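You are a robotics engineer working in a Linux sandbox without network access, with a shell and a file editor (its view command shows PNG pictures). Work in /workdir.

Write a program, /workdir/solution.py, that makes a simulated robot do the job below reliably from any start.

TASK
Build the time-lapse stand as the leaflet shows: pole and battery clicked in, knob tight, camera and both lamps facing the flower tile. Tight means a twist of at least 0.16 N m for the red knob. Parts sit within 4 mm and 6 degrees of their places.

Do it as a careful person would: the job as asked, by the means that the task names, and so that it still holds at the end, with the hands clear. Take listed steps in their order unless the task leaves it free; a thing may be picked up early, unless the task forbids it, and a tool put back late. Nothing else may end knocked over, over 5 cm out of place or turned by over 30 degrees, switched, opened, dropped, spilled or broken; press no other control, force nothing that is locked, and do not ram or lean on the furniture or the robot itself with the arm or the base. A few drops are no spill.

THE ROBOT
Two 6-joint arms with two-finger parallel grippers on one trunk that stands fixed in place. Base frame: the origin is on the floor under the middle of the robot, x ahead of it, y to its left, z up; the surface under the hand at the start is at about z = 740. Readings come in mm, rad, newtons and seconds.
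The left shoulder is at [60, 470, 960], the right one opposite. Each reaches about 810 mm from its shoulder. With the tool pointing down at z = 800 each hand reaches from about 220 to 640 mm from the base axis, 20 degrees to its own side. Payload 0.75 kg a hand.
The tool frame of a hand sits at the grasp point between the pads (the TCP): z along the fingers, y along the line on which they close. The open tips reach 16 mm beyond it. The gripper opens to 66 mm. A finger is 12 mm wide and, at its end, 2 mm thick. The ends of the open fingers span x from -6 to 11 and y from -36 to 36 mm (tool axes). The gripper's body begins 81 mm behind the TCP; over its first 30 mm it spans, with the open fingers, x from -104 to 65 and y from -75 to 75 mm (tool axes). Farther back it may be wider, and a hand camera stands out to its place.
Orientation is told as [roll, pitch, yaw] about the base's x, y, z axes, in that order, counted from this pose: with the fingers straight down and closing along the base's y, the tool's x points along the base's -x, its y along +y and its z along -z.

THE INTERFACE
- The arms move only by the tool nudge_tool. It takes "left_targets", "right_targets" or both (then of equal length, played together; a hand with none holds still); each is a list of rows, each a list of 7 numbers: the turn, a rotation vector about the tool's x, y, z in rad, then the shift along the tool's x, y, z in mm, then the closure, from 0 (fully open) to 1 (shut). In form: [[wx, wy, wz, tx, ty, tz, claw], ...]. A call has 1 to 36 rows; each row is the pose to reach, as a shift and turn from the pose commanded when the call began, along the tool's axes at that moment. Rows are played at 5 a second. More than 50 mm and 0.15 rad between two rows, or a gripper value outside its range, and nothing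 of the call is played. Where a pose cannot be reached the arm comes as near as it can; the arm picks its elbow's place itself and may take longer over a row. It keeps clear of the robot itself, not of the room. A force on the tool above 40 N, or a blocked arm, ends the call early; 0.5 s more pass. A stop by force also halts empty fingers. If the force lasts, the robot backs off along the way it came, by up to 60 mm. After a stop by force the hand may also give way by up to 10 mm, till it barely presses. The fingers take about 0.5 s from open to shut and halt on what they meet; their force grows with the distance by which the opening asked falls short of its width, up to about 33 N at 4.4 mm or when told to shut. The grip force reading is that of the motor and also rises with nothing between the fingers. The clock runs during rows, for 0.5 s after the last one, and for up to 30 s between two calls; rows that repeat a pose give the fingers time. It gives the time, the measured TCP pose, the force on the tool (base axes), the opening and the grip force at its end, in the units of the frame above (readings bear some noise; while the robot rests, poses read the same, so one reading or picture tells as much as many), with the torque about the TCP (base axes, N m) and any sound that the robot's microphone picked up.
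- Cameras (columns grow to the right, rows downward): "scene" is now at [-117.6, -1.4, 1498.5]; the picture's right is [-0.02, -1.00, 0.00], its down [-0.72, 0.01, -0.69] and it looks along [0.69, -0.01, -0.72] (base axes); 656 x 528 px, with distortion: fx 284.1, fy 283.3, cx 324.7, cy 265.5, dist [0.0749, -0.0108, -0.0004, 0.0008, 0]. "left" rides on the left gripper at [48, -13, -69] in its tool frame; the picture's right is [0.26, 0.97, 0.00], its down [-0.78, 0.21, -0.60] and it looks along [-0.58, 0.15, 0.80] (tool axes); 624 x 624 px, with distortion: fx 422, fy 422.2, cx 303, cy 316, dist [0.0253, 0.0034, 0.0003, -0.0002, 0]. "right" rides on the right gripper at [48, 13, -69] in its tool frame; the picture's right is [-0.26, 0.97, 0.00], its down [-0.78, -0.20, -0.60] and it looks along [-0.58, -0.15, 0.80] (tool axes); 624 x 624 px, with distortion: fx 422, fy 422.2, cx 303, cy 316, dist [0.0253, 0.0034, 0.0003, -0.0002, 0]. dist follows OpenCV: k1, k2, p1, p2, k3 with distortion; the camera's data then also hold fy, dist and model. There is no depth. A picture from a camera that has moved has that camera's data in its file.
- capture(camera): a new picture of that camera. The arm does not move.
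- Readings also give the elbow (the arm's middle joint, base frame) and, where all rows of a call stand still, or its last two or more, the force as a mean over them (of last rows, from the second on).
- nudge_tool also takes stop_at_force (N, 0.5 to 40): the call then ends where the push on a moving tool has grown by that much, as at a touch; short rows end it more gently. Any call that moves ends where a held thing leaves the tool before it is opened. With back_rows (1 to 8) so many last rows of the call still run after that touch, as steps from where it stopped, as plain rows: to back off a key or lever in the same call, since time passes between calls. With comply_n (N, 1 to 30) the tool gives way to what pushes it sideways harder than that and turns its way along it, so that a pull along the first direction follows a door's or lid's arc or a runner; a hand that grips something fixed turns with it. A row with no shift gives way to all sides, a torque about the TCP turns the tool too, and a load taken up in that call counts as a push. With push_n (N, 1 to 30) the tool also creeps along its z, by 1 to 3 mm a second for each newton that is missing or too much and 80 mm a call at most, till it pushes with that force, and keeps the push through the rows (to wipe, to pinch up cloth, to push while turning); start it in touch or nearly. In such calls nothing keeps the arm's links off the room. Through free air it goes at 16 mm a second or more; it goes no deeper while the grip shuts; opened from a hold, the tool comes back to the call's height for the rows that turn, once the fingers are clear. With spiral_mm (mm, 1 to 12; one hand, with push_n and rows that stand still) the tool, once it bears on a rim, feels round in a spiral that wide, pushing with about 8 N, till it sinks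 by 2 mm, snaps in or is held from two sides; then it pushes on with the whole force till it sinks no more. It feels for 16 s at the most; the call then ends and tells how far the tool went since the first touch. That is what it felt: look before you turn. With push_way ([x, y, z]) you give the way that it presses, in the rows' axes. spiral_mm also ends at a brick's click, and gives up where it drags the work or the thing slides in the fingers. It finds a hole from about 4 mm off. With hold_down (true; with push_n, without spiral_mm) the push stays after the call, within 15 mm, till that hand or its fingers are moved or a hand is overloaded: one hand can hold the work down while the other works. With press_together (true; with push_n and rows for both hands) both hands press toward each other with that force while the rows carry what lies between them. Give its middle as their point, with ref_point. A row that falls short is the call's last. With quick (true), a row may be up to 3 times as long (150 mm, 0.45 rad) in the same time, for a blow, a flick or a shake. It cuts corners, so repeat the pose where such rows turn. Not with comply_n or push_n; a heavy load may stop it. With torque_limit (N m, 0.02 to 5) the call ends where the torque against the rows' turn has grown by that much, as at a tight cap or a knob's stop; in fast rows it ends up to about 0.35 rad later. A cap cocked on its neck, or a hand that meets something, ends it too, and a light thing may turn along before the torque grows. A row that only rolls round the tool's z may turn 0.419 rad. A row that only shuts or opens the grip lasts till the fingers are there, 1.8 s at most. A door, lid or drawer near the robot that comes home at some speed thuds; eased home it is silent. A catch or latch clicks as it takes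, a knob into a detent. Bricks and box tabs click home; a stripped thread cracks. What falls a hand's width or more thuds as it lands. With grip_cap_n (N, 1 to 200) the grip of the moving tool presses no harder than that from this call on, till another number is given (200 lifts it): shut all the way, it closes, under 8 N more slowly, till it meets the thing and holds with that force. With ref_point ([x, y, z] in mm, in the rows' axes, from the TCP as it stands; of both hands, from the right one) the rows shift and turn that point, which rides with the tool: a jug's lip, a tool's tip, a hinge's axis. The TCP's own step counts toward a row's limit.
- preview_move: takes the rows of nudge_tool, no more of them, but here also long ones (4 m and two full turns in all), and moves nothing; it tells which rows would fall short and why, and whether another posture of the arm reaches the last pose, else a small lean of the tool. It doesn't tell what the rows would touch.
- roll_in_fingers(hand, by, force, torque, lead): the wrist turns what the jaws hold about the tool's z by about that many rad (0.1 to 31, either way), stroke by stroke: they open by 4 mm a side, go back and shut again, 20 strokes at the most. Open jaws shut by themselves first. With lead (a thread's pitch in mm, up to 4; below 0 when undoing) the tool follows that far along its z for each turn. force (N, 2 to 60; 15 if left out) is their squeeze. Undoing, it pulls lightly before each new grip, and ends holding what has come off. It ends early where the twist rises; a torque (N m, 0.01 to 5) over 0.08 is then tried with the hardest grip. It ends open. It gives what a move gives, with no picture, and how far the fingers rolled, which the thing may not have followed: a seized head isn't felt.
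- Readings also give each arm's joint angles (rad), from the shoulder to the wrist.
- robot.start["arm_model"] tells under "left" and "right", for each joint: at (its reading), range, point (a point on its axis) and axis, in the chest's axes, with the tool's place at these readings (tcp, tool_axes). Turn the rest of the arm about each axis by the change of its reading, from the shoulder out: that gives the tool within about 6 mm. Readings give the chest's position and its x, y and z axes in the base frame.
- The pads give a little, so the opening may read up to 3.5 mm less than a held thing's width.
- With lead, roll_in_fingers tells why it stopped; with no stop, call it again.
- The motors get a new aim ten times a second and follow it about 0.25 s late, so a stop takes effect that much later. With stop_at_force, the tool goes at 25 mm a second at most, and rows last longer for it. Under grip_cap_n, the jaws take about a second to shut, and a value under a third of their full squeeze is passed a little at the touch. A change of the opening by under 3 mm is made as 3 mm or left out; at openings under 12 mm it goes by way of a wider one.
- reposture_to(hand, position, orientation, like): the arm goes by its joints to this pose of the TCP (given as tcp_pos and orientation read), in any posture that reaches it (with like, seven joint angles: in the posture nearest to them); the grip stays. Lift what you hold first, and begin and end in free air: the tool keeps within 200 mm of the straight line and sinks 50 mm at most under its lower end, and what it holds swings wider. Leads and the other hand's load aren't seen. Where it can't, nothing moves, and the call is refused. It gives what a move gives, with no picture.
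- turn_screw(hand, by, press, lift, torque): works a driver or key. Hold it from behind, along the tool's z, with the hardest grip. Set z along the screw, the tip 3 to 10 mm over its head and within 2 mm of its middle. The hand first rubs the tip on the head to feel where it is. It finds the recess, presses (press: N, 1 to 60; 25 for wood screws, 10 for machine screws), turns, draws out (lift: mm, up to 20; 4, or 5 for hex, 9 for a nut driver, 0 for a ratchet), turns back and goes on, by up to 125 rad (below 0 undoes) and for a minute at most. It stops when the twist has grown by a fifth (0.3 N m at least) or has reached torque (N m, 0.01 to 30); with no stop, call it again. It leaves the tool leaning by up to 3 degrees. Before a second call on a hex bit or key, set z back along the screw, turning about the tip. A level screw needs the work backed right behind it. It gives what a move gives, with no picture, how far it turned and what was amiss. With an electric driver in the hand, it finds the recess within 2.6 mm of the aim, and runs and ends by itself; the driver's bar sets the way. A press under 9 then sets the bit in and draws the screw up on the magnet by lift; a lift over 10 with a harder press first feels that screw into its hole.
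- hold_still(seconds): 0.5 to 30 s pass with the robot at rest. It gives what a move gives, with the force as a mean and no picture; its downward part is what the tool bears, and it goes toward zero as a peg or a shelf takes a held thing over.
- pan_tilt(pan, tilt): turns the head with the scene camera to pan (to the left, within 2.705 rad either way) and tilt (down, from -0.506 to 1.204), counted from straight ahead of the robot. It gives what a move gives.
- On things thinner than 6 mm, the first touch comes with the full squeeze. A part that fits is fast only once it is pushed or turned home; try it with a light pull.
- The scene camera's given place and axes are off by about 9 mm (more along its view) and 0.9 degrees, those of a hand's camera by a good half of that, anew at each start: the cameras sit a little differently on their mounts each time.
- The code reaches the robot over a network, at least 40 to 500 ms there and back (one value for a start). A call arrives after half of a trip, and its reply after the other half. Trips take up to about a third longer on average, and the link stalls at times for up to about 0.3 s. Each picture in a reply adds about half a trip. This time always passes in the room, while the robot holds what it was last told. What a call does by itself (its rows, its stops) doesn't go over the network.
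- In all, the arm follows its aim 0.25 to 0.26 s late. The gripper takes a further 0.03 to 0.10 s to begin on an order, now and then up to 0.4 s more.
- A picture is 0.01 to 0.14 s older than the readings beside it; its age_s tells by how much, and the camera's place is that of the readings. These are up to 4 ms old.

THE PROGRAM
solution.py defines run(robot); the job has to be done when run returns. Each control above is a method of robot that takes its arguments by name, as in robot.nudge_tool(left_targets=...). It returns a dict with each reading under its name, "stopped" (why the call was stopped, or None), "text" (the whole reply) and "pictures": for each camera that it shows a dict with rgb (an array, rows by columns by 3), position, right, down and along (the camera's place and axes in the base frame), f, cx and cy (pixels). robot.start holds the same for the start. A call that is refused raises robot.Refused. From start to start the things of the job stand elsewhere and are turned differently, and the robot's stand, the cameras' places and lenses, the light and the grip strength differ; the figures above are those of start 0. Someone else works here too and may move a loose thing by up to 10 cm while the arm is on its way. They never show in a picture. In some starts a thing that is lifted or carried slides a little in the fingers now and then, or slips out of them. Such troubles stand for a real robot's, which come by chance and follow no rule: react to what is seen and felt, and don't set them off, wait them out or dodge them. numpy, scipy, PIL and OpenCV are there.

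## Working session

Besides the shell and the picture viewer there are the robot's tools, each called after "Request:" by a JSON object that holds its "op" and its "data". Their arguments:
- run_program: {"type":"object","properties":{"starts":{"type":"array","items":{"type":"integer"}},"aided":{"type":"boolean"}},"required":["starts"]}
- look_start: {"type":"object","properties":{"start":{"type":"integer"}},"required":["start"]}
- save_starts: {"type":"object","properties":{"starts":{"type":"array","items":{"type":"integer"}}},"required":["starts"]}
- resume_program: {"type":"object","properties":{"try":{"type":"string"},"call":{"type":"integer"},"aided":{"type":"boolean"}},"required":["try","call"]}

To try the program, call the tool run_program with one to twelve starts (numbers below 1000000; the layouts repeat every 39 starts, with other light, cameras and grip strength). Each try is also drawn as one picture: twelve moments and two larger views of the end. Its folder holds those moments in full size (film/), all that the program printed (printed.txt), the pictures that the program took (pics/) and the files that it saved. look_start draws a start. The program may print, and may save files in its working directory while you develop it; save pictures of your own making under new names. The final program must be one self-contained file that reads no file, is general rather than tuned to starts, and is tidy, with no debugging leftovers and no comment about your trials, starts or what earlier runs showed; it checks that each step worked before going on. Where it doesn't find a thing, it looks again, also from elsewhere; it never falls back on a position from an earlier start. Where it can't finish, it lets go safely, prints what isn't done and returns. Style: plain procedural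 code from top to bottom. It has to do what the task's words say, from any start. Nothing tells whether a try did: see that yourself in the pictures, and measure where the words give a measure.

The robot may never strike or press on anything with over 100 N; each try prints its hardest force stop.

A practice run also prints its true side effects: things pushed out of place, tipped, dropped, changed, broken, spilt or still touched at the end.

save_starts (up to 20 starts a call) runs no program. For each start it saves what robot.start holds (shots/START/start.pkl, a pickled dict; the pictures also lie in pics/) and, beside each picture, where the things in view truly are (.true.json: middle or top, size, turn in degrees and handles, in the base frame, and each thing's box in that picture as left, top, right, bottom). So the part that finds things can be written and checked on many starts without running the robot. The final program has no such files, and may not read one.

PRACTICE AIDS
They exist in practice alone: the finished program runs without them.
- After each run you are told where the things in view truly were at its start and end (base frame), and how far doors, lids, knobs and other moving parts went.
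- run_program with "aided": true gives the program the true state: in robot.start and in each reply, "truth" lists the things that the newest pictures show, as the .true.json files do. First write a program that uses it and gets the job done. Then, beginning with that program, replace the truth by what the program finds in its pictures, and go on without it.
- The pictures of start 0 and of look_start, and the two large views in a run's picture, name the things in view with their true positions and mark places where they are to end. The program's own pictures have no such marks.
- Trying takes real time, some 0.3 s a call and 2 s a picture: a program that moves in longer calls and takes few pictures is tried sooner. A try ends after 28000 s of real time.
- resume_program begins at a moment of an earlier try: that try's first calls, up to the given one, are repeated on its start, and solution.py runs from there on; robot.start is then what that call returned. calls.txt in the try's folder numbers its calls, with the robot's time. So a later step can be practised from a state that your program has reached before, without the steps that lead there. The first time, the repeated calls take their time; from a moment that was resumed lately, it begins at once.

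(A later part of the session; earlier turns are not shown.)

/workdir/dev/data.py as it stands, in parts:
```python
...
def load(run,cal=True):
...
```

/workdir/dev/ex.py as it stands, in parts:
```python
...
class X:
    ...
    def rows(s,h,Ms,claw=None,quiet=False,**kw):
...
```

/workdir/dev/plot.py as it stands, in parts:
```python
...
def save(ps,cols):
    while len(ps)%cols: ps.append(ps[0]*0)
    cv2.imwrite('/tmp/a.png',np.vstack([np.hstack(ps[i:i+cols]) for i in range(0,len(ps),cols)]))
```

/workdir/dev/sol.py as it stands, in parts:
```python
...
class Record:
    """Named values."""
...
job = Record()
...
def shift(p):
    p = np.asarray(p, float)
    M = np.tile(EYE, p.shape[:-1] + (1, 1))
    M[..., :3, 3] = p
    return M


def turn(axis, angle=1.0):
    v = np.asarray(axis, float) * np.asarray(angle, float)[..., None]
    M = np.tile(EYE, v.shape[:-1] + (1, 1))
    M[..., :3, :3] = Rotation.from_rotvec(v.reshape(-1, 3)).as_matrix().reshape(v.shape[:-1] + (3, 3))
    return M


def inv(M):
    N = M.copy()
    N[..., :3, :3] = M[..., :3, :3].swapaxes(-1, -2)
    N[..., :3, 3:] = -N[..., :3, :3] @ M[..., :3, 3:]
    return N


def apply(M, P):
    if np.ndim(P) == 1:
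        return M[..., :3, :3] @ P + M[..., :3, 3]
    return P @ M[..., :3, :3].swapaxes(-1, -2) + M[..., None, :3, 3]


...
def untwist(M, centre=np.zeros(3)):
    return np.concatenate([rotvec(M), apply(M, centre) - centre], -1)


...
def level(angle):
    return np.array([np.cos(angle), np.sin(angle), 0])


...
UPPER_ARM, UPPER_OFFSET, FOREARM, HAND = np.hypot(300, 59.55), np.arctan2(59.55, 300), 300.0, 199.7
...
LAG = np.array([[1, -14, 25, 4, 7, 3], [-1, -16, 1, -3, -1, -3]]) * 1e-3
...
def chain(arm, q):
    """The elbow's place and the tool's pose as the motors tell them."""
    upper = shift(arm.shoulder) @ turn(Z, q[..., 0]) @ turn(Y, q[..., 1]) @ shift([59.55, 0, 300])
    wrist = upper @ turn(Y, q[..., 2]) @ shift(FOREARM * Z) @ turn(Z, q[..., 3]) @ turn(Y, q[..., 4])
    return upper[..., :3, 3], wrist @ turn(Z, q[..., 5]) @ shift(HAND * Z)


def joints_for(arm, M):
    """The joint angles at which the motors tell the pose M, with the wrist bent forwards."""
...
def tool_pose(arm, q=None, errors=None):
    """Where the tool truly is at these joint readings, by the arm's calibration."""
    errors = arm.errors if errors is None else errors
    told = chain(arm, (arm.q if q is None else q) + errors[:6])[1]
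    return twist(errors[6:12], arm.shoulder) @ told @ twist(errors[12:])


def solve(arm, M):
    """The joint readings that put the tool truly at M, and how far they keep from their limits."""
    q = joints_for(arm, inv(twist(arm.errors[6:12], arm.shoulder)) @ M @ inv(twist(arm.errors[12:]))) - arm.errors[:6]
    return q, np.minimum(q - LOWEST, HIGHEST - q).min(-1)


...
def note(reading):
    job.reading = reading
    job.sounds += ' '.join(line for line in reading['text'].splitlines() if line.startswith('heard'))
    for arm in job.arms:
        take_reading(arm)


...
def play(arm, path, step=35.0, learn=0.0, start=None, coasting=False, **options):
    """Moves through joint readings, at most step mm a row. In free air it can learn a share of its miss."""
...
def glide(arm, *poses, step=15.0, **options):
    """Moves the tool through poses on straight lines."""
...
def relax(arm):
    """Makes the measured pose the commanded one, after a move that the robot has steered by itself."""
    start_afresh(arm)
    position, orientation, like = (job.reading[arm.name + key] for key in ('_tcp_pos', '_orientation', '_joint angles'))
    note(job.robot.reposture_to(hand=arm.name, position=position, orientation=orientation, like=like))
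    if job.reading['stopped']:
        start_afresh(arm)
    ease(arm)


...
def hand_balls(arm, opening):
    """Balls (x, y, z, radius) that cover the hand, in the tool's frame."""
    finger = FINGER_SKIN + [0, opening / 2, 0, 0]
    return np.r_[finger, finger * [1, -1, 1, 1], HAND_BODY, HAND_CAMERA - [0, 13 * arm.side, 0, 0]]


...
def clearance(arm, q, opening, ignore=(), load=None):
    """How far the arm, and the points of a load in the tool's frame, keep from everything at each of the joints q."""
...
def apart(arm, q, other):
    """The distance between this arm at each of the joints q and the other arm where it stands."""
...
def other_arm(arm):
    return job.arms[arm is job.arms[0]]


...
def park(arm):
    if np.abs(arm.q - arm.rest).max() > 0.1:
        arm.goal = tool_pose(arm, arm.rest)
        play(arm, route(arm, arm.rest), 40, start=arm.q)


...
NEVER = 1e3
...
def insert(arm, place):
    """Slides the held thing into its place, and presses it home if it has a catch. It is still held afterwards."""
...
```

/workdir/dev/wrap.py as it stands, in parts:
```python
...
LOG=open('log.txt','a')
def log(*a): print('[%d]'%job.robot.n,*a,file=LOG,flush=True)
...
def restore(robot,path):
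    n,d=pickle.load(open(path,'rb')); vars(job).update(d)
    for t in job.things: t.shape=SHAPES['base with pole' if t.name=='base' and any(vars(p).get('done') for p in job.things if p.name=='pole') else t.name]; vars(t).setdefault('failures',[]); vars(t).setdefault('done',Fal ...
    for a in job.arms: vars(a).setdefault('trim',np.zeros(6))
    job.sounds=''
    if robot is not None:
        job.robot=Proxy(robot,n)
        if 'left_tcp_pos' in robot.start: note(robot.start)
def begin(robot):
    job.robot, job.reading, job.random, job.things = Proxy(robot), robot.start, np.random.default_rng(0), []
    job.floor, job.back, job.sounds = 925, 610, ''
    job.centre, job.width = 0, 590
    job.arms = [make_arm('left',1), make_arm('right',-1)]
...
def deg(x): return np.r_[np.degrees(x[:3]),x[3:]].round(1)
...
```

```bash
cd /workdir; cat solution.py; cat dev/seg.sh dev/sum.sh dev/lg.sh dev/build.py dev/ed.py; grep -n "travel" runs/051_start5/log.txt | head -20; ls runs | tail -12
```

```text
import sys; sys.path.insert(0,'/workdir/dev')
from wrap import *
def run(robot):
    restore(robot,'/workdir/runs/046_start5/ck_462.pkl')
    t=named('pole'); inspect(t); m=plan_moves(t,seats_of(t))[1][0]; arm=m.arm; place=m.place
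    take(arm,t,m.grasp); up=shift(place.depth*Z); R=np.random.default_rng(0)
    for rep in range(3):
        travel(arm,solve(arm,tool_for(arm,shift(25*Z)@place.holder.pose@up@place.local))[0])
        v=snapshot(arm); measure_grip(arm,v); rim=sight_holder(place.holder,v)@up@place.local
        at=lambda h,o=np.zeros(3):tool_for(arm,shift(h*Z+o)@rim)
        off=lambda:deg(untwist(inv(rim)@arm.held.pose))
        for k in range(9):
            glide(arm,at(16),at(9),learn=0.6); a=off()
            glide(arm,at(4),step=2.5,learn=0.5); b=off()
            if k==4:
                v=snapshot(arm); g=arm.grip; measure_grip(arm,v); r2=sight_holder(place.holder,v)@up@place.local; log('rim change',deg(untwist(inv(rim)@r2)))
            glide(arm,at(-5),step=1.5); c=off()
            log(a[3:],b[3:],c,arm.force)
        glide(arm,at(12),at(60),step=6.)
        travel(arm,solve(arm,shift([0,80,30])@arm.goal)[0])
#!/bin/bash
# usage: seg.sh RUN from to
awk -v a=$2 -v b=$3 '{n=substr($1,2)+0; if(n>=a&&n<=b)print}' /workdir/runs/$1/log.txt | grep -v checkpoint | cut -c1-${4:-230} | sed "s/  */ /g; s/\[ /[/g; s/\.\([] ]\)/\1/g; s/(the readings are from after the stop)//; s/the commanded pose is now the measured one//"
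#!/bin/bash
# usage: sum.sh RUN [regex]  short log
for d in /workdir/runs/$1*; do echo "== $d"; grep -E "${2:-TROUBLE|DONE|CRASH|plan |or move|pull|stopped in|NOT SEEN|line up|pressed (battery|pole)|END|Error}" $d/log.txt | grep -v "torque grew" | cut -c1-${3:-200} | sed "s/  */ /g; s/\[ /[/g; s/\.\([] ]\)/\1/g; s/(the readings are from after the stop)//; s/the commanded pose is now the measured one//"; done
#!/bin/bash
# usage: lg.sh RUNPREFIX [grep-args]
for d in /workdir/runs/$1*; do cut -c1-330 $d/log.txt | sed "s/  */ /g; s/\[ /[/g; s/\.\([] ]\)/\1/g"; tail -n 12 $d/printed.txt; done
import glob
def build(out='/workdir/dev/sol.py'):
    s=''.join(open(f).read() for f in sorted(glob.glob('/workdir/src/*.py')))
    open(out,'w').write(s.rstrip()+'\n'); return s
if __name__=='__main__': build()
def ed(name,*pairs):
    import glob
    p=glob.glob('/workdir/src/'+name+'*')[0] if name[0].isdigit() else '/workdir/'+name; s=open(p).read()
    for a,b in zip(pairs[::2],pairs[1::2]):
        if isinstance(a,tuple):
            i=s.index(a[0]); j=s.index(a[1],i) if a[1] else len(s); s=s[:i]+b+s[j:]
        else:
            assert s.count(a)==1,(name,s.count(a),a); s=s.replace(a,b)
    open(p,'w').write(s)
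1:[463] travel left [-6.0, 12.0, 4.0, -4.0, 7.0, -1.0] [1.0, -1.0, 1.0, -1.0, 1.0, 1.0] [-3.3 -1.  -6.5]
2:[465] travel left [-0.0, -5.0, 39.0, 8.0, -21.0, -1.0] [1.0, 1.0, -1.0, -1.0, 1.0, 1.0] [-3.7  2.4 -8.5]
3:[467] travel left [-9.0, 5.0, 14.0, -0.0, -12.0, -8.0] [-1.0, 1.0, 1.0, -1.0, -1.0, 1.0] [-4.4 -2.5 -5.9]
7:[478] travel left [3.0, 23.0, -6.0, 9.0, 9.0, -6.0] [-1.0, 1.0, 1.0, -1.0, -1.0, 1.0] [  0.6   2.3 -12.9]
22:[509] travel left [-2.0, 21.0, 3.0, 11.0, 1.0, -3.0] [1.0, -1.0, 1.0, -1.0, 0.2712836828878675, 1.0] [ -0.9   1.2 -13.7]
23:[510] travel left [-1.0, 8.0, 25.0, 0.0, -4.0, 0.0] [-1.0, 1.0, -1.0, 1.0, -1.0, -1.0] [ -4.5   5.1 -14.3]
38:[541] travel left [3.0, 21.0, 2.0, 13.0, 5.0, -5.0] [1.0, -1.0, 1.0, -1.0, 1.0, 1.0] [  0.4   2.5 -13.5]
39:[542] travel left [-1.0, 24.0, -3.0, 15.0, 5.0, -11.0] [-1.0, 1.0, -1.0, 1.0, -1.0, -1.0] [ -1.3   1.7 -15.2]
54:[573] travel left [-0.0, 18.0, 9.0, 3.0, -2.0, 2.0] [1.0, -1.0, 1.0, -1.0, 1.0, 1.0] [ -1.3   1.6 -13.5]
046_start22
046_start5
047_start22
048_start0
048_start13
048_start22
048_start5
049_start0
049_start13
049_start22
050_start13
051_start5
```

```bash
cd /workdir; cat > solution.py <<'E'
import sys; sys.path.insert(0,'/workdir/dev')
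from wrap import *
def tour(arm,tag):
    out=[]
    for p in ([300,300,1000],[520,200,1010],[560,330,990],[420,60,1000],[330,350,1050]):
        M=shift(np.array(p)*[1,arm.side,1.])@turn(Y,np.pi-0.2)
        q=solve(arm,M)[0]; arm.goal,arm.trim=M,np.zeros(6)
        play(arm,[q],40,start=arm.q)
        out.append((tool_pose(arm)-M)[:3,3].round().tolist())
    log(tag,arm.name,out)
def anchor(arm):
    R=Rotation.from_matrix((arm.command@turn(Y,-np.pi))[:3,:3])
    b=tool_pose(arm)
    note(job.robot.reposture_to(hand=arm.name,position=arm.command[:3,3].tolist(),orientation=R.as_euler('xyz').tolist(),like=job.reading[arm.name+'_joint angles']))
    log('anchor moved',deg(untwist(tool_pose(arm)@inv(b),b[:3,3])))
def run(robot):
    begin(robot); job.floor=700
    for arm in job.arms:
        tour(arm,'fresh'); anchor(arm); tour(arm,'anchored'); relax(arm); tour(arm,'relaxed'); anchor(arm); tour(arm,'anchored')
        for k in range(15): glide(arm,shift(8*Z)@arm.goal,arm.goal,learn=0.6)
        anchor(arm)
        park(arm)
E
cat > /tmp/s2.py <<'E'
def run(robot):
    restore(robot,'/workdir/runs/046_start5/ck_462.pkl')
    for arm in job.arms:
        park(arm)
        tour(arm,'as is'); anchor(arm); tour(arm,'anchored'); park(arm)
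E
```

```text
(no output)
```

Request:
{"op": "run_program", "data": {"starts": [5,13]}}

```text
start 5: the program ran to its end; ended at 118 s after 82 calls; force stops 0; side effects: none; picture: runs/052_start5/film.png
truly, at the start (base frame, mm): stand base middle [473.0, -13.0, 763.0], turned 176.0 degrees; flower tile middle [288.0, -328.0, 754.0], turned 95.0 degrees; camera boom middle [408.0, -253.0, 765.0], turned -170.0 degrees; counterweight middle [343.0, 320.0, 756.0], turned -65.0 degrees; little camera middle [566.0, -363.0, 760.0], turned 69.0 degrees; little lamp middle [428.0, 344.0, 752.0], turned -43.0 degrees; little lamp middle [396.0, 200.0, 800.0], turned -90.0 degrees; orange battery middle [344.0, 260.0, 759.0], turned 9.0 degrees; square pole middle [478.0, 295.0, 833.0], turned -90.0 degrees; red knob middle [331.0, 183.0, 758.0], turned 78.0 degrees; boom and camera board middle [403.0, -285.0, 748.0], turned -88.0 degrees; pole and lamp board middle [408.0, 250.0, 750.0], turned -90.0 degrees
truly, at the end (base frame, mm): stand base middle [473.0, -13.0, 763.0], turned 176.0 degrees; flower tile middle [288.0, -328.0, 754.0], turned 95.0 degrees; camera boom middle [408.0, -253.0, 765.0], turned -170.0 degrees; counterweight middle [343.0, 320.0, 756.0], turned -65.0 degrees; little camera middle [566.0, -363.0, 760.0], turned 69.0 degrees; little lamp middle [428.0, 344.0, 752.0], turned -43.0 degrees; little lamp middle [396.0, 200.0, 800.0], turned -90.0 degrees; orange battery middle [344.0, 260.0, 759.0], turned 9.0 degrees; square pole middle [478.0, 295.0, 833.0], turned -90.0 degrees; red knob middle [331.0, 183.0, 758.0], turned 78.0 degrees; boom and camera board middle [403.0, -285.0, 748.0], turned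 -88.0 degrees; pole and lamp board middle [408.0, 250.0, 750.0], turned -90.0 degrees

start 13: the program ran to its end; ended at 129 s after 82 calls; force stops 0; side effects: none; picture: runs/052_start13/film.png
truly, at the start (base frame, mm): stand base middle [592.0, 24.0, 763.0], turned 4.0 degrees; flower tile middle [420.0, -273.0, 754.0], turned -64.0 degrees; camera boom middle [531.0, -168.0, 765.0], turned -91.0 degrees; counterweight middle [457.0, 370.0, 756.0], turned -83.0 degrees; little camera middle [628.0, -296.0, 765.0], turned 102.0 degrees; little lamp middle [585.0, 218.0, 752.0], turned 56.0 degrees; little lamp middle [542.0, 285.0, 800.0], turned -83.0 degrees; orange battery middle [531.0, 380.0, 764.0], turned -83.0 degrees; square pole middle [611.0, 390.0, 833.0], turned -83.0 degrees; red knob middle [500.0, 178.0, 752.0], turned 66.0 degrees; boom and camera board middle [527.0, -220.0, 748.0], turned -91.0 degrees; pole and lamp board middle [547.0, 336.0, 750.0], turned -83.0 degrees
truly, at the end (base frame, mm): stand base middle [592.0, 24.0, 763.0], turned 4.0 degrees; flower tile middle [420.0, -273.0, 754.0], turned -64.0 degrees; camera boom middle [531.0, -168.0, 765.0], turned -91.0 degrees; counterweight middle [457.0, 370.0, 756.0], turned -83.0 degrees; little camera middle [628.0, -296.0, 765.0], turned 102.0 degrees; little lamp middle [585.0, 218.0, 752.0], turned 56.0 degrees; little lamp middle [542.0, 285.0, 800.0], turned -83.0 degrees; orange battery middle [531.0, 380.0, 764.0], turned -83.0 degrees; square pole middle [611.0, 390.0, 833.0], turned -83.0 degrees; red knob middle [500.0, 178.0, 752.0], turned 66.0 degrees
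```

```bash
cd /workdir; dev/lg.sh 052; cat /tmp/s2.py >> solution.py
```

```text
[5] fresh left [[1.0, -1.0, 0.0], [-2.0, 1.0, -2.0], [0.0, -0.0, -0.0], [-3.0, -3.0, 0.0], [2.0, -1.0, -1.0]]
[6] anchor moved [0.6 -0.1 -0.2 -1.7 0.1 -1.6]
[11] anchored left [[0.0, 2.0, -5.0], [-2.0, 1.0, -10.0], [0.0, 1.0, -9.0], [-5.0, -2.0, -10.0], [1.0, -3.0, -5.0]]
[18] relaxed left [[-1.0, 1.0, -6.0], [-3.0, 2.0, -10.0], [-1.0, 0.0, -8.0], [-6.0, -0.0, -9.0], [1.0, -2.0, -4.0]]
[19] anchor moved [-0.2 -0.3 -0.1 -1.2 0.2 -0.3]
[24] anchored left [[-0.0, 2.0, -5.0], [-2.0, 1.0, -9.0], [0.0, 3.0, -9.0], [-4.0, -0.0, -10.0], [-1.0, -1.0, -3.0]]
[40] anchor moved [0 0 0 -0 0.1 -0.3]
[46] fresh right [[0.0, 1.0, 2.0], [-2.0, -1.0, 0.0], [-1.0, -0.0, -3.0], [-2.0, 2.0, 1.0], [2.0, 1.0, -0.0]]
[47] anchor moved [-0.5 -0.1 0.1 -0.9 -0.8 -1.1]
[52] anchored right [[-1.0, -1.0, -6.0], [-3.0, -1.0, -8.0], [-1.0, -2.0, -11.0], [-3.0, 3.0, -9.0], [1.0, 1.0, -4.0]]
[59] relaxed right [[-1.0, 0.0, -5.0], [-2.0, -1.0, -10.0], [-2.0, 1.0, -10.0], [-8.0, 0.0, -8.0], [-1.0, 0.0, -5.0]]
[60] anchor moved [-0 0 0.2 -0.8 -0.6 -0.7]
[65] anchored right [[-1.0, -1.0, -5.0], [-2.0, -2.0, -8.0], [-1.0, -3.0, -9.0], [-2.0, 1.0, -10.0], [2.0, 1.0, -4.0]]
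[81] anchor moved [0.1 -0.1 -0.1 0 -0 -1.6]
[5] fresh left [[1.0, -2.0, 2.0], [0.0, 1.0, 1.0], [-2.0, -0.0, -1.0], [-3.0, -2.0, -0.0], [-1.0, -1.0, 1.0]]
[6] anchor moved [0.1 -0.2 0 0.2 0.8 -1.1]
[11] anchored left [[1.0, -2.0, -4.0], [-4.0, 1.0, -11.0], [-1.0, 2.0, -11.0], [-4.0, -4.0, -13.0], [3.0, 2.0, -3.0]]
[18] relaxed left [[-0.0, 4.0, -5.0], [0.0, -1.0, -10.0], [2.0, 3.0, -7.0], [-2.0, 0.0, -10.0], [1.0, -1.0, -4.0]]
[19] anchor moved [-0.2 0 0 -0.4 0.2 -0.8]
[24] anchored left [[0.0, -0.0, -5.0], [-3.0, -1.0, -14.0], [-1.0, 2.0, -10.0], [-3.0, 0.0, -7.0], [-0.0, -2.0, -5.0]]
[40] anchor moved [0 0 -0 0 0.1 -0.3]
[46] fresh right [[1.0, 1.0, -2.0], [-1.0, -1.0, 0.0], [-1.0, -0.0, -1.0], [-2.0, 4.0, 3.0], [-1.0, -1.0, 2.0]]
[47] anchor moved [-0.5 -0.1 0 -0.8 0.4 -2.2]
[52] anchored right [[0.0, 1.0, -2.0], [0.0, 1.0, -10.0], [-3.0, -2.0, -8.0], [-7.0, -3.0, -11.0], [0.0, 1.0, -3.0]]
[59] relaxed right [[-0.0, -2.0, -7.0], [-2.0, -0.0, -9.0], [-1.0, -2.0, -9.0], [-4.0, 1.0, -10.0], [-1.0, -2.0, -5.0]]
[60] anchor moved [-0 0 -0 -0.5 -0.1 -0.6]
[65] anchored right [[-2.0, -3.0, -3.0], [-2.0, -2.0, -9.0], [-1.0, -5.0, -9.0], [-5.0, 1.0, -6.0], [2.0, -3.0, -6.0]]
[81] anchor moved [0 -0.1 0 0.3 0.2 -0.2]
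```

Request:
{"op": "resume_program", "data": {"try": "046_start5", "call": 462}}

```text
start 5: the program ran to its end; ended at 867 s after 25 calls; force stops 0; side effects: none; picture: runs/053_start5/film.png
truly, at the start (base frame, mm): stand base middle [473.0, -13.0, 763.0], turned 176.0 degrees; flower tile middle [288.0, -328.0, 754.0], turned 95.0 degrees; camera boom middle [408.0, -253.0, 765.0], turned -170.0 degrees; counterweight middle [343.0, 320.0, 756.0], turned -65.0 degrees; little camera middle [566.0, -363.0, 760.0], turned 69.0 degrees; little lamp middle [428.0, 344.0, 752.0], turned -43.0 degrees; little lamp middle [396.0, 200.0, 800.0], turned -90.0 degrees; orange battery middle [344.0, 260.0, 759.0], turned 9.0 degrees; square pole middle [478.0, 295.0, 833.0], turned -90.0 degrees; red knob middle [331.0, 183.0, 758.0], turned 78.0 degrees; boom and camera board middle [403.0, -285.0, 748.0], turned -88.0 degrees; pole and lamp board middle [408.0, 250.0, 750.0], turned -90.0 degrees
truly, at the end (base frame, mm): stand base middle [395.0, 7.0, 763.0], turned -173.0 degrees; flower tile middle [390.0, 47.0, 768.0], turned 7.0 degrees; camera boom middle [408.0, -253.0, 765.0], turned -170.0 degrees; counterweight middle [536.0, 460.0, 750.0], turned -77.0 degrees; little camera middle [566.0, -363.0, 760.0], turned 69.0 degrees; little lamp middle [298.0, 36.0, 814.0], turned 97.0 degrees; little lamp middle [485.0, 58.0, 814.0], turned -83.0 degrees; orange battery middle [325.0, -67.0, 778.0], turned 7.0 degrees; square pole middle [478.0, 296.0, 833.0], turned -90.0 degrees; red knob middle [283.0, 421.0, 752.0], turned -96.0 degrees; boom and camera board middle [403.0, -285.0, 748.0], turned -88.0 degrees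; pole and lamp board middle [408.0, 251.0, 750.0], turned -90.0 degrees
```

```bash
cd /workdir; dev/lg.sh 053
```

```text
[468] as is left [[-1.0, -0.0, -5.0], [-3.0, -2.0, -11.0], [-2.0, -1.0, -9.0], [-2.0, 2.0, -6.0], [-3.0, -2.0, -4.0]]
[469] anchor moved [0 0.1 -0 -0.5 1.1 -1.2]
[474] anchored left [[1.0, 2.0, -4.0], [-2.0, 3.0, -11.0], [-2.0, 1.0, -11.0], [-2.0, -2.0, -7.0], [0.0, -2.0, -7.0]]
[480] as is right [[-4.0, -2.0, -5.0], [-2.0, 0.0, -13.0], [1.0, -2.0, -7.0], [-6.0, 3.0, -10.0], [-0.0, 1.0, -6.0]]
[481] anchor moved [0.1 -0.1 -0 -0.6 -0.5 -0 ]
[486] anchored right [[2.0, -5.0, -7.0], [-1.0, 1.0, -8.0], [-0.0, -3.0, -9.0], [-4.0, 1.0, -6.0], [0.0, 1.0, -3.0]]
```

```bash
cd /workdir; cat > solution.py <<'E'
import sys; sys.path.insert(0,'/workdir/dev')
from wrap import *
def run(robot):
    begin(robot); job.floor=700; R=np.random.default_rng(int(job.arms[0].q[0]*1e4)%1000); rows=[]
    for arm in job.arms:
        relax(arm); n=0
        while n<45:
            p=R.uniform([230,20,975],[640,480,1060])*[1,arm.side,1.]
            M=shift(p)@turn(Z,R.uniform(-2,2))@turn(level(R.uniform(0,6.3)),R.uniform(0,0.9))@turn(Y,np.pi)
            q,m=solve(arm,M)
            if m<0.1 or abs(q[3])>1.3: continue
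            qs=np.linspace(arm.q,q,12); T=tool_pose(arm,qs)
            B=apply(T,hand_balls(arm,66)[:,:3])
            if B[...,2].min()<950 or apart(arm,qs,other_arm(arm)).min()<30 or clearance(arm,qs,66).min()<15: continue
            for k in range(2):
                arm.goal,arm.trim=M,np.zeros(6)
                if play(arm,[q],40 if k==0 else 15,start=arm.q): relax(arm); break
                rows.append(np.r_[arm.side,k,joints_for(arm,arm.command),arm.q,arm.aim,arm.way])
                q=solve(arm,shift(R.normal(0,1,3)*[6,6,8]+[0,0,4])@M)[0]
            n+=1
        park(arm)
    np.save('rows.npy',np.array(rows))
E
```

```text
(no output)
```

Request:
{"op": "run_program", "data": {"starts": [5,13,22]}}

```text
start 5: the simulator could not run this start; take another

start 13: the simulator could not run this start; take another

start 22: the simulator could not run this start; take another
```

```bash
cd /workdir; ls runs | tail -5; cat solution.py | head -8; free -m; ps aux --sort=-%cpu | head -5 | cut -c1-160; df -h /workdir | tail -1; du -sh runs
```

```text
052_start5
053_start5
054_start13
054_start22
054_start5
import sys; sys.path.insert(0,'/workdir/dev')
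from wrap import *
def run(robot):
    begin(robot); job.floor=700; R=np.random.default_rng(int(job.arms[0].q[0]*1e4)%1000); rows=[]
    for arm in job.arms:
        relax(arm); n=0
        while n<45:
            p=R.uniform([230,20,975],[640,480,1060])*[1,arm.side,1.]
               total        used        free      shared  buff/cache   available
Mem:            3984         265        3807          13          69        3718
Swap:              0           0           0
USER       PID %CPU %MEM    VSZ   RSS TTY      STAT START   TIME COMMAND
root         1  0.2  0.3  65960 13640 ?        S<Ll Dec29   2:26 /process_api --firecracker-init --addr 0.0.0.0:2024 --max-ws-buffer-size 32768 --block-local-co
root        43  0.0  0.0      0     0 ?        SN   Dec29   0:05 [khugepaged]
root      7936  0.0  0.0      0     0 ?        I    07:02   0:00 [kworker/0:0-virtio_vsock]
/dev/vda        252G  3.4G   78G   5% /
1.8G	runs
```

```bash
cd /workdir; for d in runs/054*; do echo $d; ls -la --time-style=full-iso $d | tail -n +4 | cut -c24-; tail -n 2 $d/calls.txt | cut -c1-150; done; grep -n "while" src/*.py
```

```text
runs/054_start13
nt 4096 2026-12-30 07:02:16.907670988 +0000 .link
nt    0 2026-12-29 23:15:37.870490035 +0000 log.txt
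nt 4096 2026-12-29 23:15:36.935317229 +0000 pics
nt    0 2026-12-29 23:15:36.899303323 +0000 printed.txt
nt 1134 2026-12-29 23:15:36.620228273 +0000 solution.py
runs/054_start22
nt 4096 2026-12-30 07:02:16.227670959 +0000 .link
nt    0 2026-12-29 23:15:37.302490011 +0000 log.txt
nt 4096 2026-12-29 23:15:36.253849301 +0000 pics
nt    0 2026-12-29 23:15:36.219610787 +0000 printed.txt
nt 1134 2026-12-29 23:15:35.870310937 +0000 solution.py
runs/054_start5
nt 4096 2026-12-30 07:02:13.507670844 +0000 .link
nt    0 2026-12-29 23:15:34.678489900 +0000 log.txt
nt 4096 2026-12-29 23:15:33.529152452 +0000 pics
nt    0 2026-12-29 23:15:33.495122148 +0000 printed.txt
nt 1134 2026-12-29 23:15:33.180010023 +0000 solution.py
src/95_main.py:31:        while waiting := [t for t in job.things if t.name == name and not t.done]:
src/95_main.py:53:            while place is None or not sits_in(thing, place, own[-1:] or best_views(thing, thing.pose, views, 2)):tail: cannot open 'runs/054_start13/calls.txt' for reading: No such file or directory
tail: cannot open 'runs/054_start22/calls.txt' for reading: No such file or directory
tail: cannot open 'runs/054_start5/calls.txt' for reading: No such file or directory
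```

```bash
cd /workdir; cat >> dev/wrap.py <<'E'
import threading
def watchdog(seconds):
    def bite():
        import faulthandler; print('WATCHDOG',file=LOG,flush=True); faulthandler.dump_traceback(LOG); os._exit(3)
    global DOG
    if DOG: DOG.cancel()
    DOG=threading.Timer(seconds,bite); DOG.daemon=True; DOG.start()
DOG=None; watchdog(4200)
E
cat > /tmp/t.py <<'E'
import sys; sys.path.insert(0,'/workdir/dev')
from wrap import *
import collections
class F: start=pickle.load(open('/workdir/shots/5/start.pkl','rb')); Refused=Exception
begin(F); job.floor=700; R=np.random.default_rng(0); c=collections.Counter()
for arm in job.arms:
  for i in range(300):
    p=R.uniform([230,20,975],[640,480,1060])*[1,arm.side,1.]
    M=shift(p)@turn(Z,R.uniform(-2,2))@turn(level(R.uniform(0,6.3)),R.uniform(0,0.9))@turn(Y,np.pi)
    q,m=solve(arm,M)
    if m<0.1 or abs(q[3])>1.3: c[arm.name,'ik']+=1; continue
    qs=np.linspace(arm.q,q,12); T=tool_pose(arm,qs)
    B=apply(T,hand_balls(arm,66)[:,:3])
    c[arm.name,B[...,2].min()<950,apart(arm,qs,other_arm(arm)).min()<30,clearance(arm,qs,66).min()<15]+=1
print(c)
E
cd /tmp; timeout 100 python t.py; ls /workdir/shots | head -3
```

```text
Counter({('right', np.False_, np.False_, np.False_): 168, ('left', np.False_, np.False_, np.False_): 152, ('left', 'ik'): 110, ('right', 'ik'): 97, ('left', np.False_, np.False_, np.True_): 27, ('right', np.False_, np.False_, np.True_): 24, ('right', np.False_, np.True_, np.False_): 9, ('left', np.False_, np.True_, np.False_): 8, ('left', np.True_, np.False_, np.True_): 3, ('right', np.True_, np.False_, np.False_): 1, ('right', np.True_, np.False_, np.True_): 1})
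0
1
10
```

```bash
cd /workdir
cat > solution.py <<'E'
import sys; sys.path.insert(0,'/workdir/dev')
from wrap import *
def run(robot):
    watchdog(500)
    begin(robot); job.floor=700; R=np.random.default_rng(int(job.arms[0].q[0]*1e4)%1000); rows=[]
    for arm in job.arms:
        relax(arm); n=0
        for _ in range(400):
            if n==40: break
            p=R.uniform([230,20,985],[640,480,1060])*[1,arm.side,1.]
            M=shift(p)@turn(Z,R.uniform(-2,2))@turn(level(R.uniform(0,6.3)),R.uniform(0,0.9))@turn(Y,np.pi)
            q,m=solve(arm,M)
            if m<0.1 or abs(q[3])>1.3: continue
            qs=np.linspace(arm.q,q,12)[3:]; T=tool_pose(arm,qs)
            B=apply(T,hand_balls(arm,66)[:,:3])
            if B[...,2].min()<950 or apart(arm,qs,other_arm(arm)).min()<30 or clearance(arm,qs,66).min()<25: continue
            for k in range(2):
                arm.goal,arm.trim=M,np.zeros(6)
                if play(arm,[q],40 if k==0 else 15,start=arm.q): relax(arm); break
                rows.append(np.r_[arm.side,k,joints_for(arm,arm.command),arm.q,arm.aim,arm.way])
                q=solve(arm,shift(R.normal(0,1,3)*[6,6,8]+[0,0,4])@M)[0]
            n+=1
            np.save('rows.npy',np.array(rows))
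        park(arm)
E
```

```text
(no output)
```

Request:
{"op": "run_program", "data": {"starts": [5,13,22]}}

```text
start 5: the program ran to its end; ended at 331 s after 166 calls; force stops 0; side effects: none; picture: runs/055_start5/film.png
truly, at the start (base frame, mm): stand base middle [473.0, -13.0, 763.0], turned 176.0 degrees; flower tile middle [288.0, -328.0, 754.0], turned 95.0 degrees; camera boom middle [408.0, -253.0, 765.0], turned -170.0 degrees; counterweight middle [343.0, 320.0, 756.0], turned -65.0 degrees; little camera middle [566.0, -363.0, 760.0], turned 69.0 degrees; little lamp middle [428.0, 344.0, 752.0], turned -43.0 degrees; little lamp middle [396.0, 200.0, 800.0], turned -90.0 degrees; orange battery middle [344.0, 260.0, 759.0], turned 9.0 degrees; square pole middle [478.0, 295.0, 833.0], turned -90.0 degrees; red knob middle [331.0, 183.0, 758.0], turned 78.0 degrees; boom and camera board middle [403.0, -285.0, 748.0], turned -88.0 degrees; pole and lamp board middle [408.0, 250.0, 750.0], turned -90.0 degrees
truly, at the end (base frame, mm): stand base middle [473.0, -13.0, 763.0], turned 176.0 degrees; flower tile middle [288.0, -328.0, 754.0], turned 95.0 degrees; camera boom middle [408.0, -253.0, 765.0], turned -170.0 degrees; counterweight middle [343.0, 320.0, 756.0], turned -65.0 degrees; little camera middle [566.0, -363.0, 760.0], turned 69.0 degrees; little lamp middle [428.0, 344.0, 752.0], turned -43.0 degrees; little lamp middle [396.0, 200.0, 800.0], turned -90.0 degrees; orange battery middle [344.0, 260.0, 759.0], turned 9.0 degrees; square pole middle [478.0, 295.0, 833.0], turned -90.0 degrees; red knob middle [331.0, 183.0, 758.0], turned 78.0 degrees; boom and camera board middle [403.0, -285.0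, 748.0], turned -88.0 degrees; pole and lamp board middle [408.0, 250.0, 750.0], turned -90.0 degrees

start 13: the program ran to its end; ended at 371 s after 166 calls; force stops 0; side effects: none; picture: runs/055_start13/film.png
truly, at the start (base frame, mm): stand base middle [592.0, 24.0, 763.0], turned 4.0 degrees; flower tile middle [420.0, -273.0, 754.0], turned -64.0 degrees; camera boom middle [531.0, -168.0, 765.0], turned -91.0 degrees; counterweight middle [457.0, 370.0, 756.0], turned -83.0 degrees; little camera middle [628.0, -296.0, 765.0], turned 102.0 degrees; little lamp middle [585.0, 218.0, 752.0], turned 56.0 degrees; little lamp middle [542.0, 285.0, 800.0], turned -83.0 degrees; orange battery middle [531.0, 380.0, 764.0], turned -83.0 degrees; square pole middle [611.0, 390.0, 833.0], turned -83.0 degrees; red knob middle [500.0, 178.0, 752.0], turned 66.0 degrees; boom and camera board middle [527.0, -220.0, 748.0], turned -91.0 degrees; pole and lamp board middle [547.0, 336.0, 750.0], turned -83.0 degrees
truly, at the end (base frame, mm): stand base middle [592.0, 24.0, 763.0], turned 4.0 degrees; flower tile middle [420.0, -273.0, 754.0], turned -64.0 degrees; camera boom middle [531.0, -168.0, 765.0], turned -91.0 degrees; counterweight middle [457.0, 370.0, 756.0], turned -83.0 degrees; little camera middle [628.0, -296.0, 765.0], turned 102.0 degrees; little lamp middle [585.0, 218.0, 752.0], turned 56.0 degrees; little lamp middle [542.0, 285.0, 800.0], turned -83.0 degrees; orange battery middle [531.0, 380.0, 764.0], turned -83.0 degrees; square pole middle [611.0, 390.0, 833.0], turned -83.0 degrees; red knob middle [500.0, 178.0, 752.0], turned 66.0 degrees

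start 22: the program ran to its end; ended at 360 s after 166 calls; force stops 0; side effects: none; picture: runs/055_start22/film.png
truly, at the start (base frame, mm): stand base middle [485.0, -90.0, 763.0], turned 173.0 degrees; flower tile middle [392.0, -412.0, 754.0], turned -29.0 degrees; camera boom middle [470.0, -281.0, 765.0], turned -83.0 degrees; counterweight middle [447.0, 80.0, 750.0], turned 32.0 degrees; little camera middle [587.0, -361.0, 765.0], turned -166.0 degrees; little lamp middle [514.0, 200.0, 755.0], turned -66.0 degrees; little lamp middle [446.0, 150.0, 800.0], turned -90.0 degrees; orange battery middle [448.0, 245.0, 764.0], turned -90.0 degrees; square pole middle [528.0, 245.0, 833.0], turned -90.0 degrees; red knob middle [391.0, 88.0, 754.0], turned -119.0 degrees; pole and lamp board middle [458.0, 200.0, 750.0], turned -90.0 degrees; boom and camera board middle [473.0, -333.0, 748.0], turned -83.0 degrees
truly, at the end (base frame, mm): stand base middle [485.0, -90.0, 763.0], turned 173.0 degrees; flower tile middle [392.0, -412.0, 754.0], turned -29.0 degrees; camera boom middle [470.0, -281.0, 765.0], turned -83.0 degrees; counterweight middle [447.0, 80.0, 750.0], turned 32.0 degrees; little camera middle [587.0, -361.0, 765.0], turned -166.0 degrees; little lamp middle [514.0, 200.0, 755.0], turned -66.0 degrees; little lamp middle [446.0, 150.0, 800.0], turned -90.0 degrees; orange battery middle [448.0, 245.0, 764.0], turned -90.0 degrees; square pole middle [528.0, 245.0, 833.0], turned -90.0 degrees; red knob middle [391.0, 88.0, 754.0], turned -119.0 degrees; boom and camera board middle [473.0, -333.0, 748.0], turned -83.0 degrees
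```

```bash
cd /workdir; cat runs/055*/log.txt | cut -c1-200 | head; cat > /tmp/t.py <<'E'
import sys; sys.path.insert(0,'/workdir/dev')
from wrap import *
D=[np.load(f) for f in sorted(glob.glob('/workdir/runs/055*/rows.npy'))]; print([len(d) for d in D])
run_id=np.concatenate([[i]*len(d) for i,d in enumerate(D)]); D=np.concatenate(D)
side,k,qc,q,aim,way=D[:,0],D[:,1],D[:,2:8],D[:,8:14],D[:,14:20],D[:,20:26]
arm=Record(shoulder=np.zeros(3)); lag=(q-qc)*1e3
def feats(q):
    q0=q.copy(); q0[:,0]=0; e,T=chain(arm,q0); w=apply(T,-HAND*Z)
    return e[:,0],w[:,0]-e[:,0],T[:,0,3]-w[:,0],T[:,1,3]-w[:,1],T
e,f,h,hy,T=feats(q)
for j in range(6):
    s=way[:,j]; ok=(np.abs(s)==1)&(k==0)
    print('joint',j,'now',((q-aim)[ok,j].mean()*1e3).round(1),((q-aim)[ok,j].std()*1e3).round(1))
    for name,cols in (('const',[]),('reach',[e+f]),('e f h',[e,f,h]),('f h',[f,h]),('h hy',[h,hy])):
        A=np.c_[tuple([np.ones(len(s))]+[c/100 for c in cols])]; A=np.c_[A,A*s[:,None]]
        x=np.linalg.lstsq(A[ok],lag[ok,j],rcond=None)[0]; r=lag[:,j]-A@x
        print('   ',name,x.round(1),'sd',r[ok].std().round(1),'small moves',r[(np.abs(s)==1)&(k==1)].std().round(1), 'by run/arm',[ (r*s)[ok&(run_id==i)&(side==a)].mean().round(1).item() for i in range(3) for a in (1,-1)] if name=='e f h' else '')
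E
cd /tmp; timeout 100 python t.py
```

```text
[160, 160, 160]
joint 0 now 0.3 3.1
    const [ 0.3 -1.6] sd 3.1 small moves 2.8 by run/arm 
    reach [ 1.4 -0.3 -3.7  0.6] sd 3.0 small moves 2.9 by run/arm 
    e f h [ -3.1  -0.3   1.3  -0.1 -15.2   0.6   4.4   0.9] sd 3.0 small moves 2.9 by run/arm [-0.0, 0.1, 0.7, -0.2, -0.9, 0.3]
    f h [  1.8  -0.5  -0.  -22.2   7.    0.8] sd 3.0 small moves 2.9 by run/arm 
    h hy [ 0.4  0.1  0.1 -1.6  0.7  0.4] sd 3.0 small moves 2.9 by run/arm 
joint 1 now 9.3 3.8
    const [12.4 -9.2] sd 4.9 small moves 6.5 by run/arm 
    reach [-0.9  3.8 -1.2 -2.6] sd 3.7 small moves 3.9 by run/arm 
    e f h [23.3  4.3 -4.6  1.4 -0.3 -2.6 -2.9 -0.7] sd 3.5 small moves 3.7 by run/arm [-0.5, -1.0, 0.6, 0.1, -0.1, 0.8]
    f h [ 1.4  3.8  0.4  6.  -5.2 -0. ] sd 4.9 small moves 6.4 by run/arm 
    h hy [12.4  0.4 -0.2 -9.2  0.  -0. ] sd 4.9 small moves 6.5 by run/arm 
joint 2 now 8.5 6.5
    const [ 8.7 -8.8] sd 5.5 small moves 4.7 by run/arm 
    reach [ 3.1  1.5 -7.9 -0. ] sd 5.4 small moves 4.9 by run/arm 
    e f h [-38.7   1.2  15.8   0.6   7.    0.2  -5.1   0.1] sd 5.3 small moves 4.9 by run/arm [-1.7, 0.6, 0.1, -1.2, 0.8, 1.5]
    f h [-43.4  17.7   0.2  10.5  -6.4   0. ] sd 5.4 small moves 4.8 by run/arm 
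    h hy [ 8.7  0.2  0.7 -8.8 -0.1 -0.4] sd 5.4 small moves 4.7 by run/arm 
joint 3 now -0.6 4.8
    const [-0.1 -5.2] sd 4.5 small moves 3.7 by run/arm 
    reach [-0.6  0.1 -4.2 -0.2] sd 4.5 small moves 3.7 by run/arm 
    e f h [ -0.8  -0.1   0.3  -0.3 -53.   -0.6  16.5   0.7] sd 4.4 small moves 3.7 by run/arm [-0.9, 0.0, 0.4, 0.6, -0.9, 0.7]
    f h [  4.5  -1.6  -0.4 -45.5  13.7   0.8] sd 4.4 small moves 3.8 by run/arm 
    h hy [ 0.1 -0.2 -5.5 -3.3  0.3  0.1] sd 3.1 small moves 3.5 by run/arm 
joint 4 now -3.5 4.5
    const [-0.5 -4.8] sd 4.5 small moves 3.7 by run/arm 
    reach [ 4.3 -1.3 -7.9  0.9] sd 4.3 small moves 3.8 by run/arm 
    e f h [ 4.9 -1.1 -1.7  2.2 -0.2  0.7 -1.5 -1.6] sd 4.1 small moves 3.7 by run/arm [-0.5, 0.0, -0.5, 0.4, -0.1, 0.6]
    f h [15.1 -5.5  2.4 -6.8  1.  -1.7] sd 4.2 small moves 3.6 by run/arm 
    h hy [-1.1  2.4 -0.4 -4.1 -1.9 -0.1] sd 4.2 small moves 3.6 by run/arm 
joint 5 now 0.1 4.3
    const [ 0.2 -4.5] sd 4.1 small moves 4.8 by run/arm 
    reach [ 1.5 -0.4 -2.5 -0.5] sd 4.0 small moves 4.8 by run/arm 
    e f h [-22.3  -0.4   7.8   0.9 -14.   -0.6   3.4   0.1] sd 4.0 small moves 4.7 by run/arm [-0.3, 0.3, 0.6, 0.4, -0.2, -0.9]
    f h [-18.1   6.2   1.   -8.    1.2   0.2] sd 4.0 small moves 4.7 by run/arm 
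    h hy [ 0.1  0.9  0.5 -4.4  0.2 -0.2] sd 4.0 small moves 4.7 by run/arm 
```

```bash
cd /tmp; cat >> t.py <<'E'
print('-----')
for c in (60,110,200):
  P=lambda q:apply(chain(arm,q)[1],(c-HAND)*Z)[...,2]
  lev=-(P(q[:,None]+1e-5*np.eye(6))-P(q)[:,None])/1e-5/100
  res=np.zeros_like(lag); X=[]
  for j in range(6):
    s=way[:,j]; A=np.c_[lev[:,j],-s,-s*np.abs(lev[:,j])]
    x=np.linalg.lstsq(A,lag[:,j],rcond=1e-6)[0]; res[:,j]=lag[:,j]-A@x; X.append(x)
  print(c,np.array(X).T.round(1),res.std(0),res.mean(0))
print(np.corrcoef(res.T).round(2))
print('corr with next',[np.corrcoef(res[0::2,j],res[1::2,j])[0,1].round(2) for j in range(6)])
T1=chain(arm,q)[1]; T0=chain(arm,q-res/1e3)[1]
d=np.array([untwist(a@inv(b),b[:3,3]) for a,b in zip(T1,T0)]); print('cart sd',np.degrees(d[:,:3].std(0)),d[:,3:].std(0),'k0',d[k==0,3:].std(0),'k1',d[k==1,3:].std(0))
for j in range(6): print(j,np.histogram((res*way)[:,j],np.arange(-12,13,2))[0])
E
timeout 100 python t.py | sed -n '/-----/,$p'
```

```text
-----
60 [[-0.   3.6  2.7 12.9  7.4 -0. ]
 [ 2.  -1.1  5.6  2.4  4.   3.8]
 [ 0.   3.1  0.9  4.5 -0.6  0. ]] [2.91 3.95 5.16 3.04 4.   4.35] [ 0.26 -0.12  0.    0.12  0.22  0.25]
110 [[ 0.   3.5  2.7  7.   4.  -0. ]
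 [ 2.  -0.5  7.4  2.4  4.   3.8]
 [ 0.   2.9  0.3  2.5 -0.3  0. ]] [2.91 4.04 5.19 3.04 4.   4.35] [ 0.26 -0.11  0.05  0.12  0.22  0.25]
200 [[-0.   3.4  2.6  3.9  2.2 -0. ]
 [ 2.   2.6  8.5  2.4  4.   3.8]
 [ 0.   2.1 -0.   1.4 -0.2  0. ]] [2.91 4.46 5.3  3.04 4.   4.35] [ 0.26 -0.01  0.23  0.12  0.22  0.25]
[[ 1.    0.05 -0.01 -0.32 -0.06  0.6 ]
 [ 0.05  1.   -0.43 -0.03  0.24 -0.09]
 [-0.01 -0.43  1.    0.06 -0.64  0.05]
 [-0.32 -0.03  0.06  1.   -0.05 -0.36]
 [-0.06  0.24 -0.64 -0.05  1.   -0.07]
 [ 0.6  -0.09  0.05 -0.36 -0.07  1.  ]]
corr with next [np.float64(0.48), np.float64(0.45), np.float64(0.41), np.float64(0.11), np.float64(0.32), np.float64(0.43)]
cart sd [0.22 0.25 0.17] [0.99 1.01 1.69] k0 [1.08 1.09 1.48] k1 [0.89 0.92 1.83]
0 [  0   2   5  32  64 134 134  67  32   7   2   1]
1 [ 7 11 21 33 71 99 89 73 36 22 11  3]
2 [12 13 29 42 66 65 80 59 51 35 11  2]
3 [  1   4   6  26  66 132 137  71  29   6   0   0]
4 [ 5  6 19 42 69 92 97 76 41 23  6  1]
5 [  2   8  20  52  70  73 113  56  46  18  10   7]
```

```bash
cd /workdir; cat src/64_survey.py; sed -n 1,111p src/10_geometry.py | grep -n -A6 "def trace\|class \|^job"; grep -n "last_fit\|trace(" src/[156]*.py | cut -c1-150
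```

```text
# ---------------------------------------------------------------- looking round

PARTS = ['battery', 'knob', 'tile', 'camera', 'boom', 'pole', 'lamp', 'lamp', 'weight']
# The least edge score and surface score at which a fit is believed.
LEAST = {'pole': (0.5, 0.0), 'lamp board': (0.45, 0.4), 'weight': (0.62, 0.25), 'tile': (0.68, 0.25),
         'camera': (0.62, 0.25), 'leaflet': (0.6, 0.2)}


def middle(thing):
    return apply(thing.pose, thing.shape.middle)


def free_arm(point):
    """The nearer arm, or the other one if that holds something."""
    arm = job.arms[int(point[1] < 0)]
    return arm if arm.held is None else other_arm(arm)


def look(arm, target, distance, earlier=(), lowest=0.9, bend=0.0):
    """Takes a picture of the target, from above or unlike the earlier ones. bend values unlike joint angles."""
    target = np.asarray(target, float)
    if arm.held is None and arm.opening < OPEN - 3:
        set_opening(arm, OPEN)
    for scale in (1, 1.25, 0.8, 1.6, 2):
        q, ways = viewpoints(arm, target, distance * scale, lowest)
        if len(q):
            break
    else:
        raise Trouble('the %s camera has no free view of %s' % (arm.name, target.round()))
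    unlike = [norm(ways - unit(target - v.pivot)) + bend * norm((q - v.q) * [2, 2, 2, 1, 1, 0.5]) for v in earlier]
    worth = (np.min(unlike, 0) if earlier else -2 * ways[:, 2]) - 0.1 * np.abs(q - arm.q).max(1)
    travel(arm, q[worth.argmax()])
    return snapshot(arm)


def look_round(arm, target, distance, count, earlier=(), lowest=0.9):
    views = list(earlier)
    for _ in range(count):
        views.append(look(arm, target, distance, views, lowest))
    return views


def believed(thing, result):
    score, skin = LEAST.get(thing.name, (0.68, 0.35))
    return (result is not None and result.amount > 12 and result.score > score
            and (result.skin >= skin or result.score > 0.88 and result.amount > 40))


def measure(thing, views, spread=(0.06, 3.0)):
    """Fits a thing near where it is thought to be. Gives the fit, or None if the thing is not there."""
    spread = np.repeat(spread, 3)
    if RESTS[thing.name] is FLAT or thing.seat is not None:
        spread[[0, 1, 5]] = 0.004, 0.004, 0.8
    result = fit(thing.shape, thing.pose, views, spread, [thing])
    result.skin = skin_score(thing, result)
    job.last_fit = (result.score, result.skin, result.amount)
    return result if believed(thing, result) else None


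def place_at(thing, M):
    """Notes a thing's pose. What is built on it goes along."""
    for other in job.things:
        if other.seat is thing:
            place_at(other, M @ inv(thing.pose) @ other.pose)
    thing.pose = M


def calibrate_arm(arm, base):
    """Measures the camera's mount and the arm's errors from views of the base in many postures."""
    views = [snapshot(arm), look(arm, [490, 20 * arm.side, TABLE], 450)]
    find_mount(arm, views)
    learn_table_colour(arm, views)
    del views[0]
    for attempt in range(14):
        locate_view(views[-1])
        if base.pose is None:
            result = search(base, views[-1:], np.array([490, 0]), 260)
            base.pose = result.pose if result is not None and result.score > 0.6 else None
        sighting = base.pose is not None and sight(views[-1], base, 0.13 if len(arm.sightings) < 3 else 0.05)
        views[-1].maps.clear()
        if sighting and sighting.score > 0.75:
            arm.sightings.append(sighting)
            calibrate(base)
        elif not job.arms[0].sightings:
            base.pose = None
        if len(arm.sightings) == 7:
            return [v for v in views if not locate_view(v)]
        if base.pose is None:
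            views.append(look(arm, [490, 0, TABLE], 450, views))
        else:
            views.append(look(arm, middle(base), 300 + 50 * (attempt % 2), views, 0.75, 3.0))
    raise Trouble('the base was not seen well by the %s camera' % arm.name)


def table_edge(views):
    """How far ahead the table begins."""
    top, seen = evidence(views, TOP, ())
    weights = np.minimum(seen[0, 70:-70, :75], 1)
    profile = (top[0, 70:-70, :75] * weights).sum(0) / (weights.sum(0) + 5)
    return CORNER[0] + CELL * (np.convolve(profile, [1] * 8 + [-1] * 8, 'valid').argmax() + 7.5)


def survey():
    """Calibrates both arms and finds every thing on the table."""
    job.things = [Record(name=name, shape=SHAPES[name], pose=None, seat=None, failures=[], last=None, done=False)
                  for name in ['base', 'lamp board', 'boom board', 'leaflet'] + PARTS]
    for arm in job.arms:
        park(arm)
    of_base, of_side = [], {}
    for arm in job.arms:
        of_base += calibrate_arm(arm, named('base'))
        y = 270 * arm.side
        of_side[arm.side] = look_round(arm, [470, y, TABLE], 400, 3) + [look(arm, [x, y, TABLE], 380) for x in (630, 360)]
        travel(arm, solve(arm, shift([330, 200 * arm.side, 1100]) @ turn(Z, -0.3 * arm.side) @ turn(Y, np.pi - 0.3))[0])
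        of_side[arm.side] += [snapshot(arm), of_base[-7]]
        park(arm)
    both = of_side[1] + of_side[-1]
    for view in both:
        locate_view(view)
    job.edge = table_edge(both)
    for thing in job.things[1:]:
        side = -1 if thing.name in ('boom board', 'tile', 'camera', 'boom') else 1
        thing.last = np.array([470, 280 * side, TABLE])
        if thing.name == 'leaflet':
            result = search(thing, both)
        else:
            result = search(thing, of_side[side], thing.last, 220 if 'board' in thing.name else 400)
        trace('survey', thing.name, result and (result.score, result.skin, result.amount))
        if believed(thing, result):
            thing.pose = result.pose
    if named('leaflet').pose is not None:
        job.back = 860
    if all(t.pose is not None for t in job.things[1:3]):
        job.centre, job.width = (middle(job.things[1]) + middle(job.things[2]))[1] / 2, 650
    job.floor, job.first_heading = TABLE, heading(named('base').pose)
    for thing in job.things:
        if thing.pose is None and thing.name != 'leaflet':
            find(thing)
        trace('found', thing)
17:class Trouble(Exception):
18-    """A step that could not be carried out."""
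19-
20-
21:class Record:
22-    """Named values."""
23-
24-    def __init__(self, **values):
25-        vars(self).update(values)
26-
27-
28:job = Record()
29-
30-
31:def trace(*values):
32-    job.robot.trace(*values)
33-
34-
35-# ---------------------------------------------------------------- geometry
36-
37-def shift(p):
src/10_geometry.py:31:def trace(*values):
src/10_geometry.py:32:    job.robot.trace(*values)
src/64_survey.py:56:    job.last_fit = (result.score, result.skin, result.amount)
src/64_survey.py:128:        trace('survey', thing.name, result and (result.score, result.skin, result.amount))
src/64_survey.py:139:        trace('found', thing)
```

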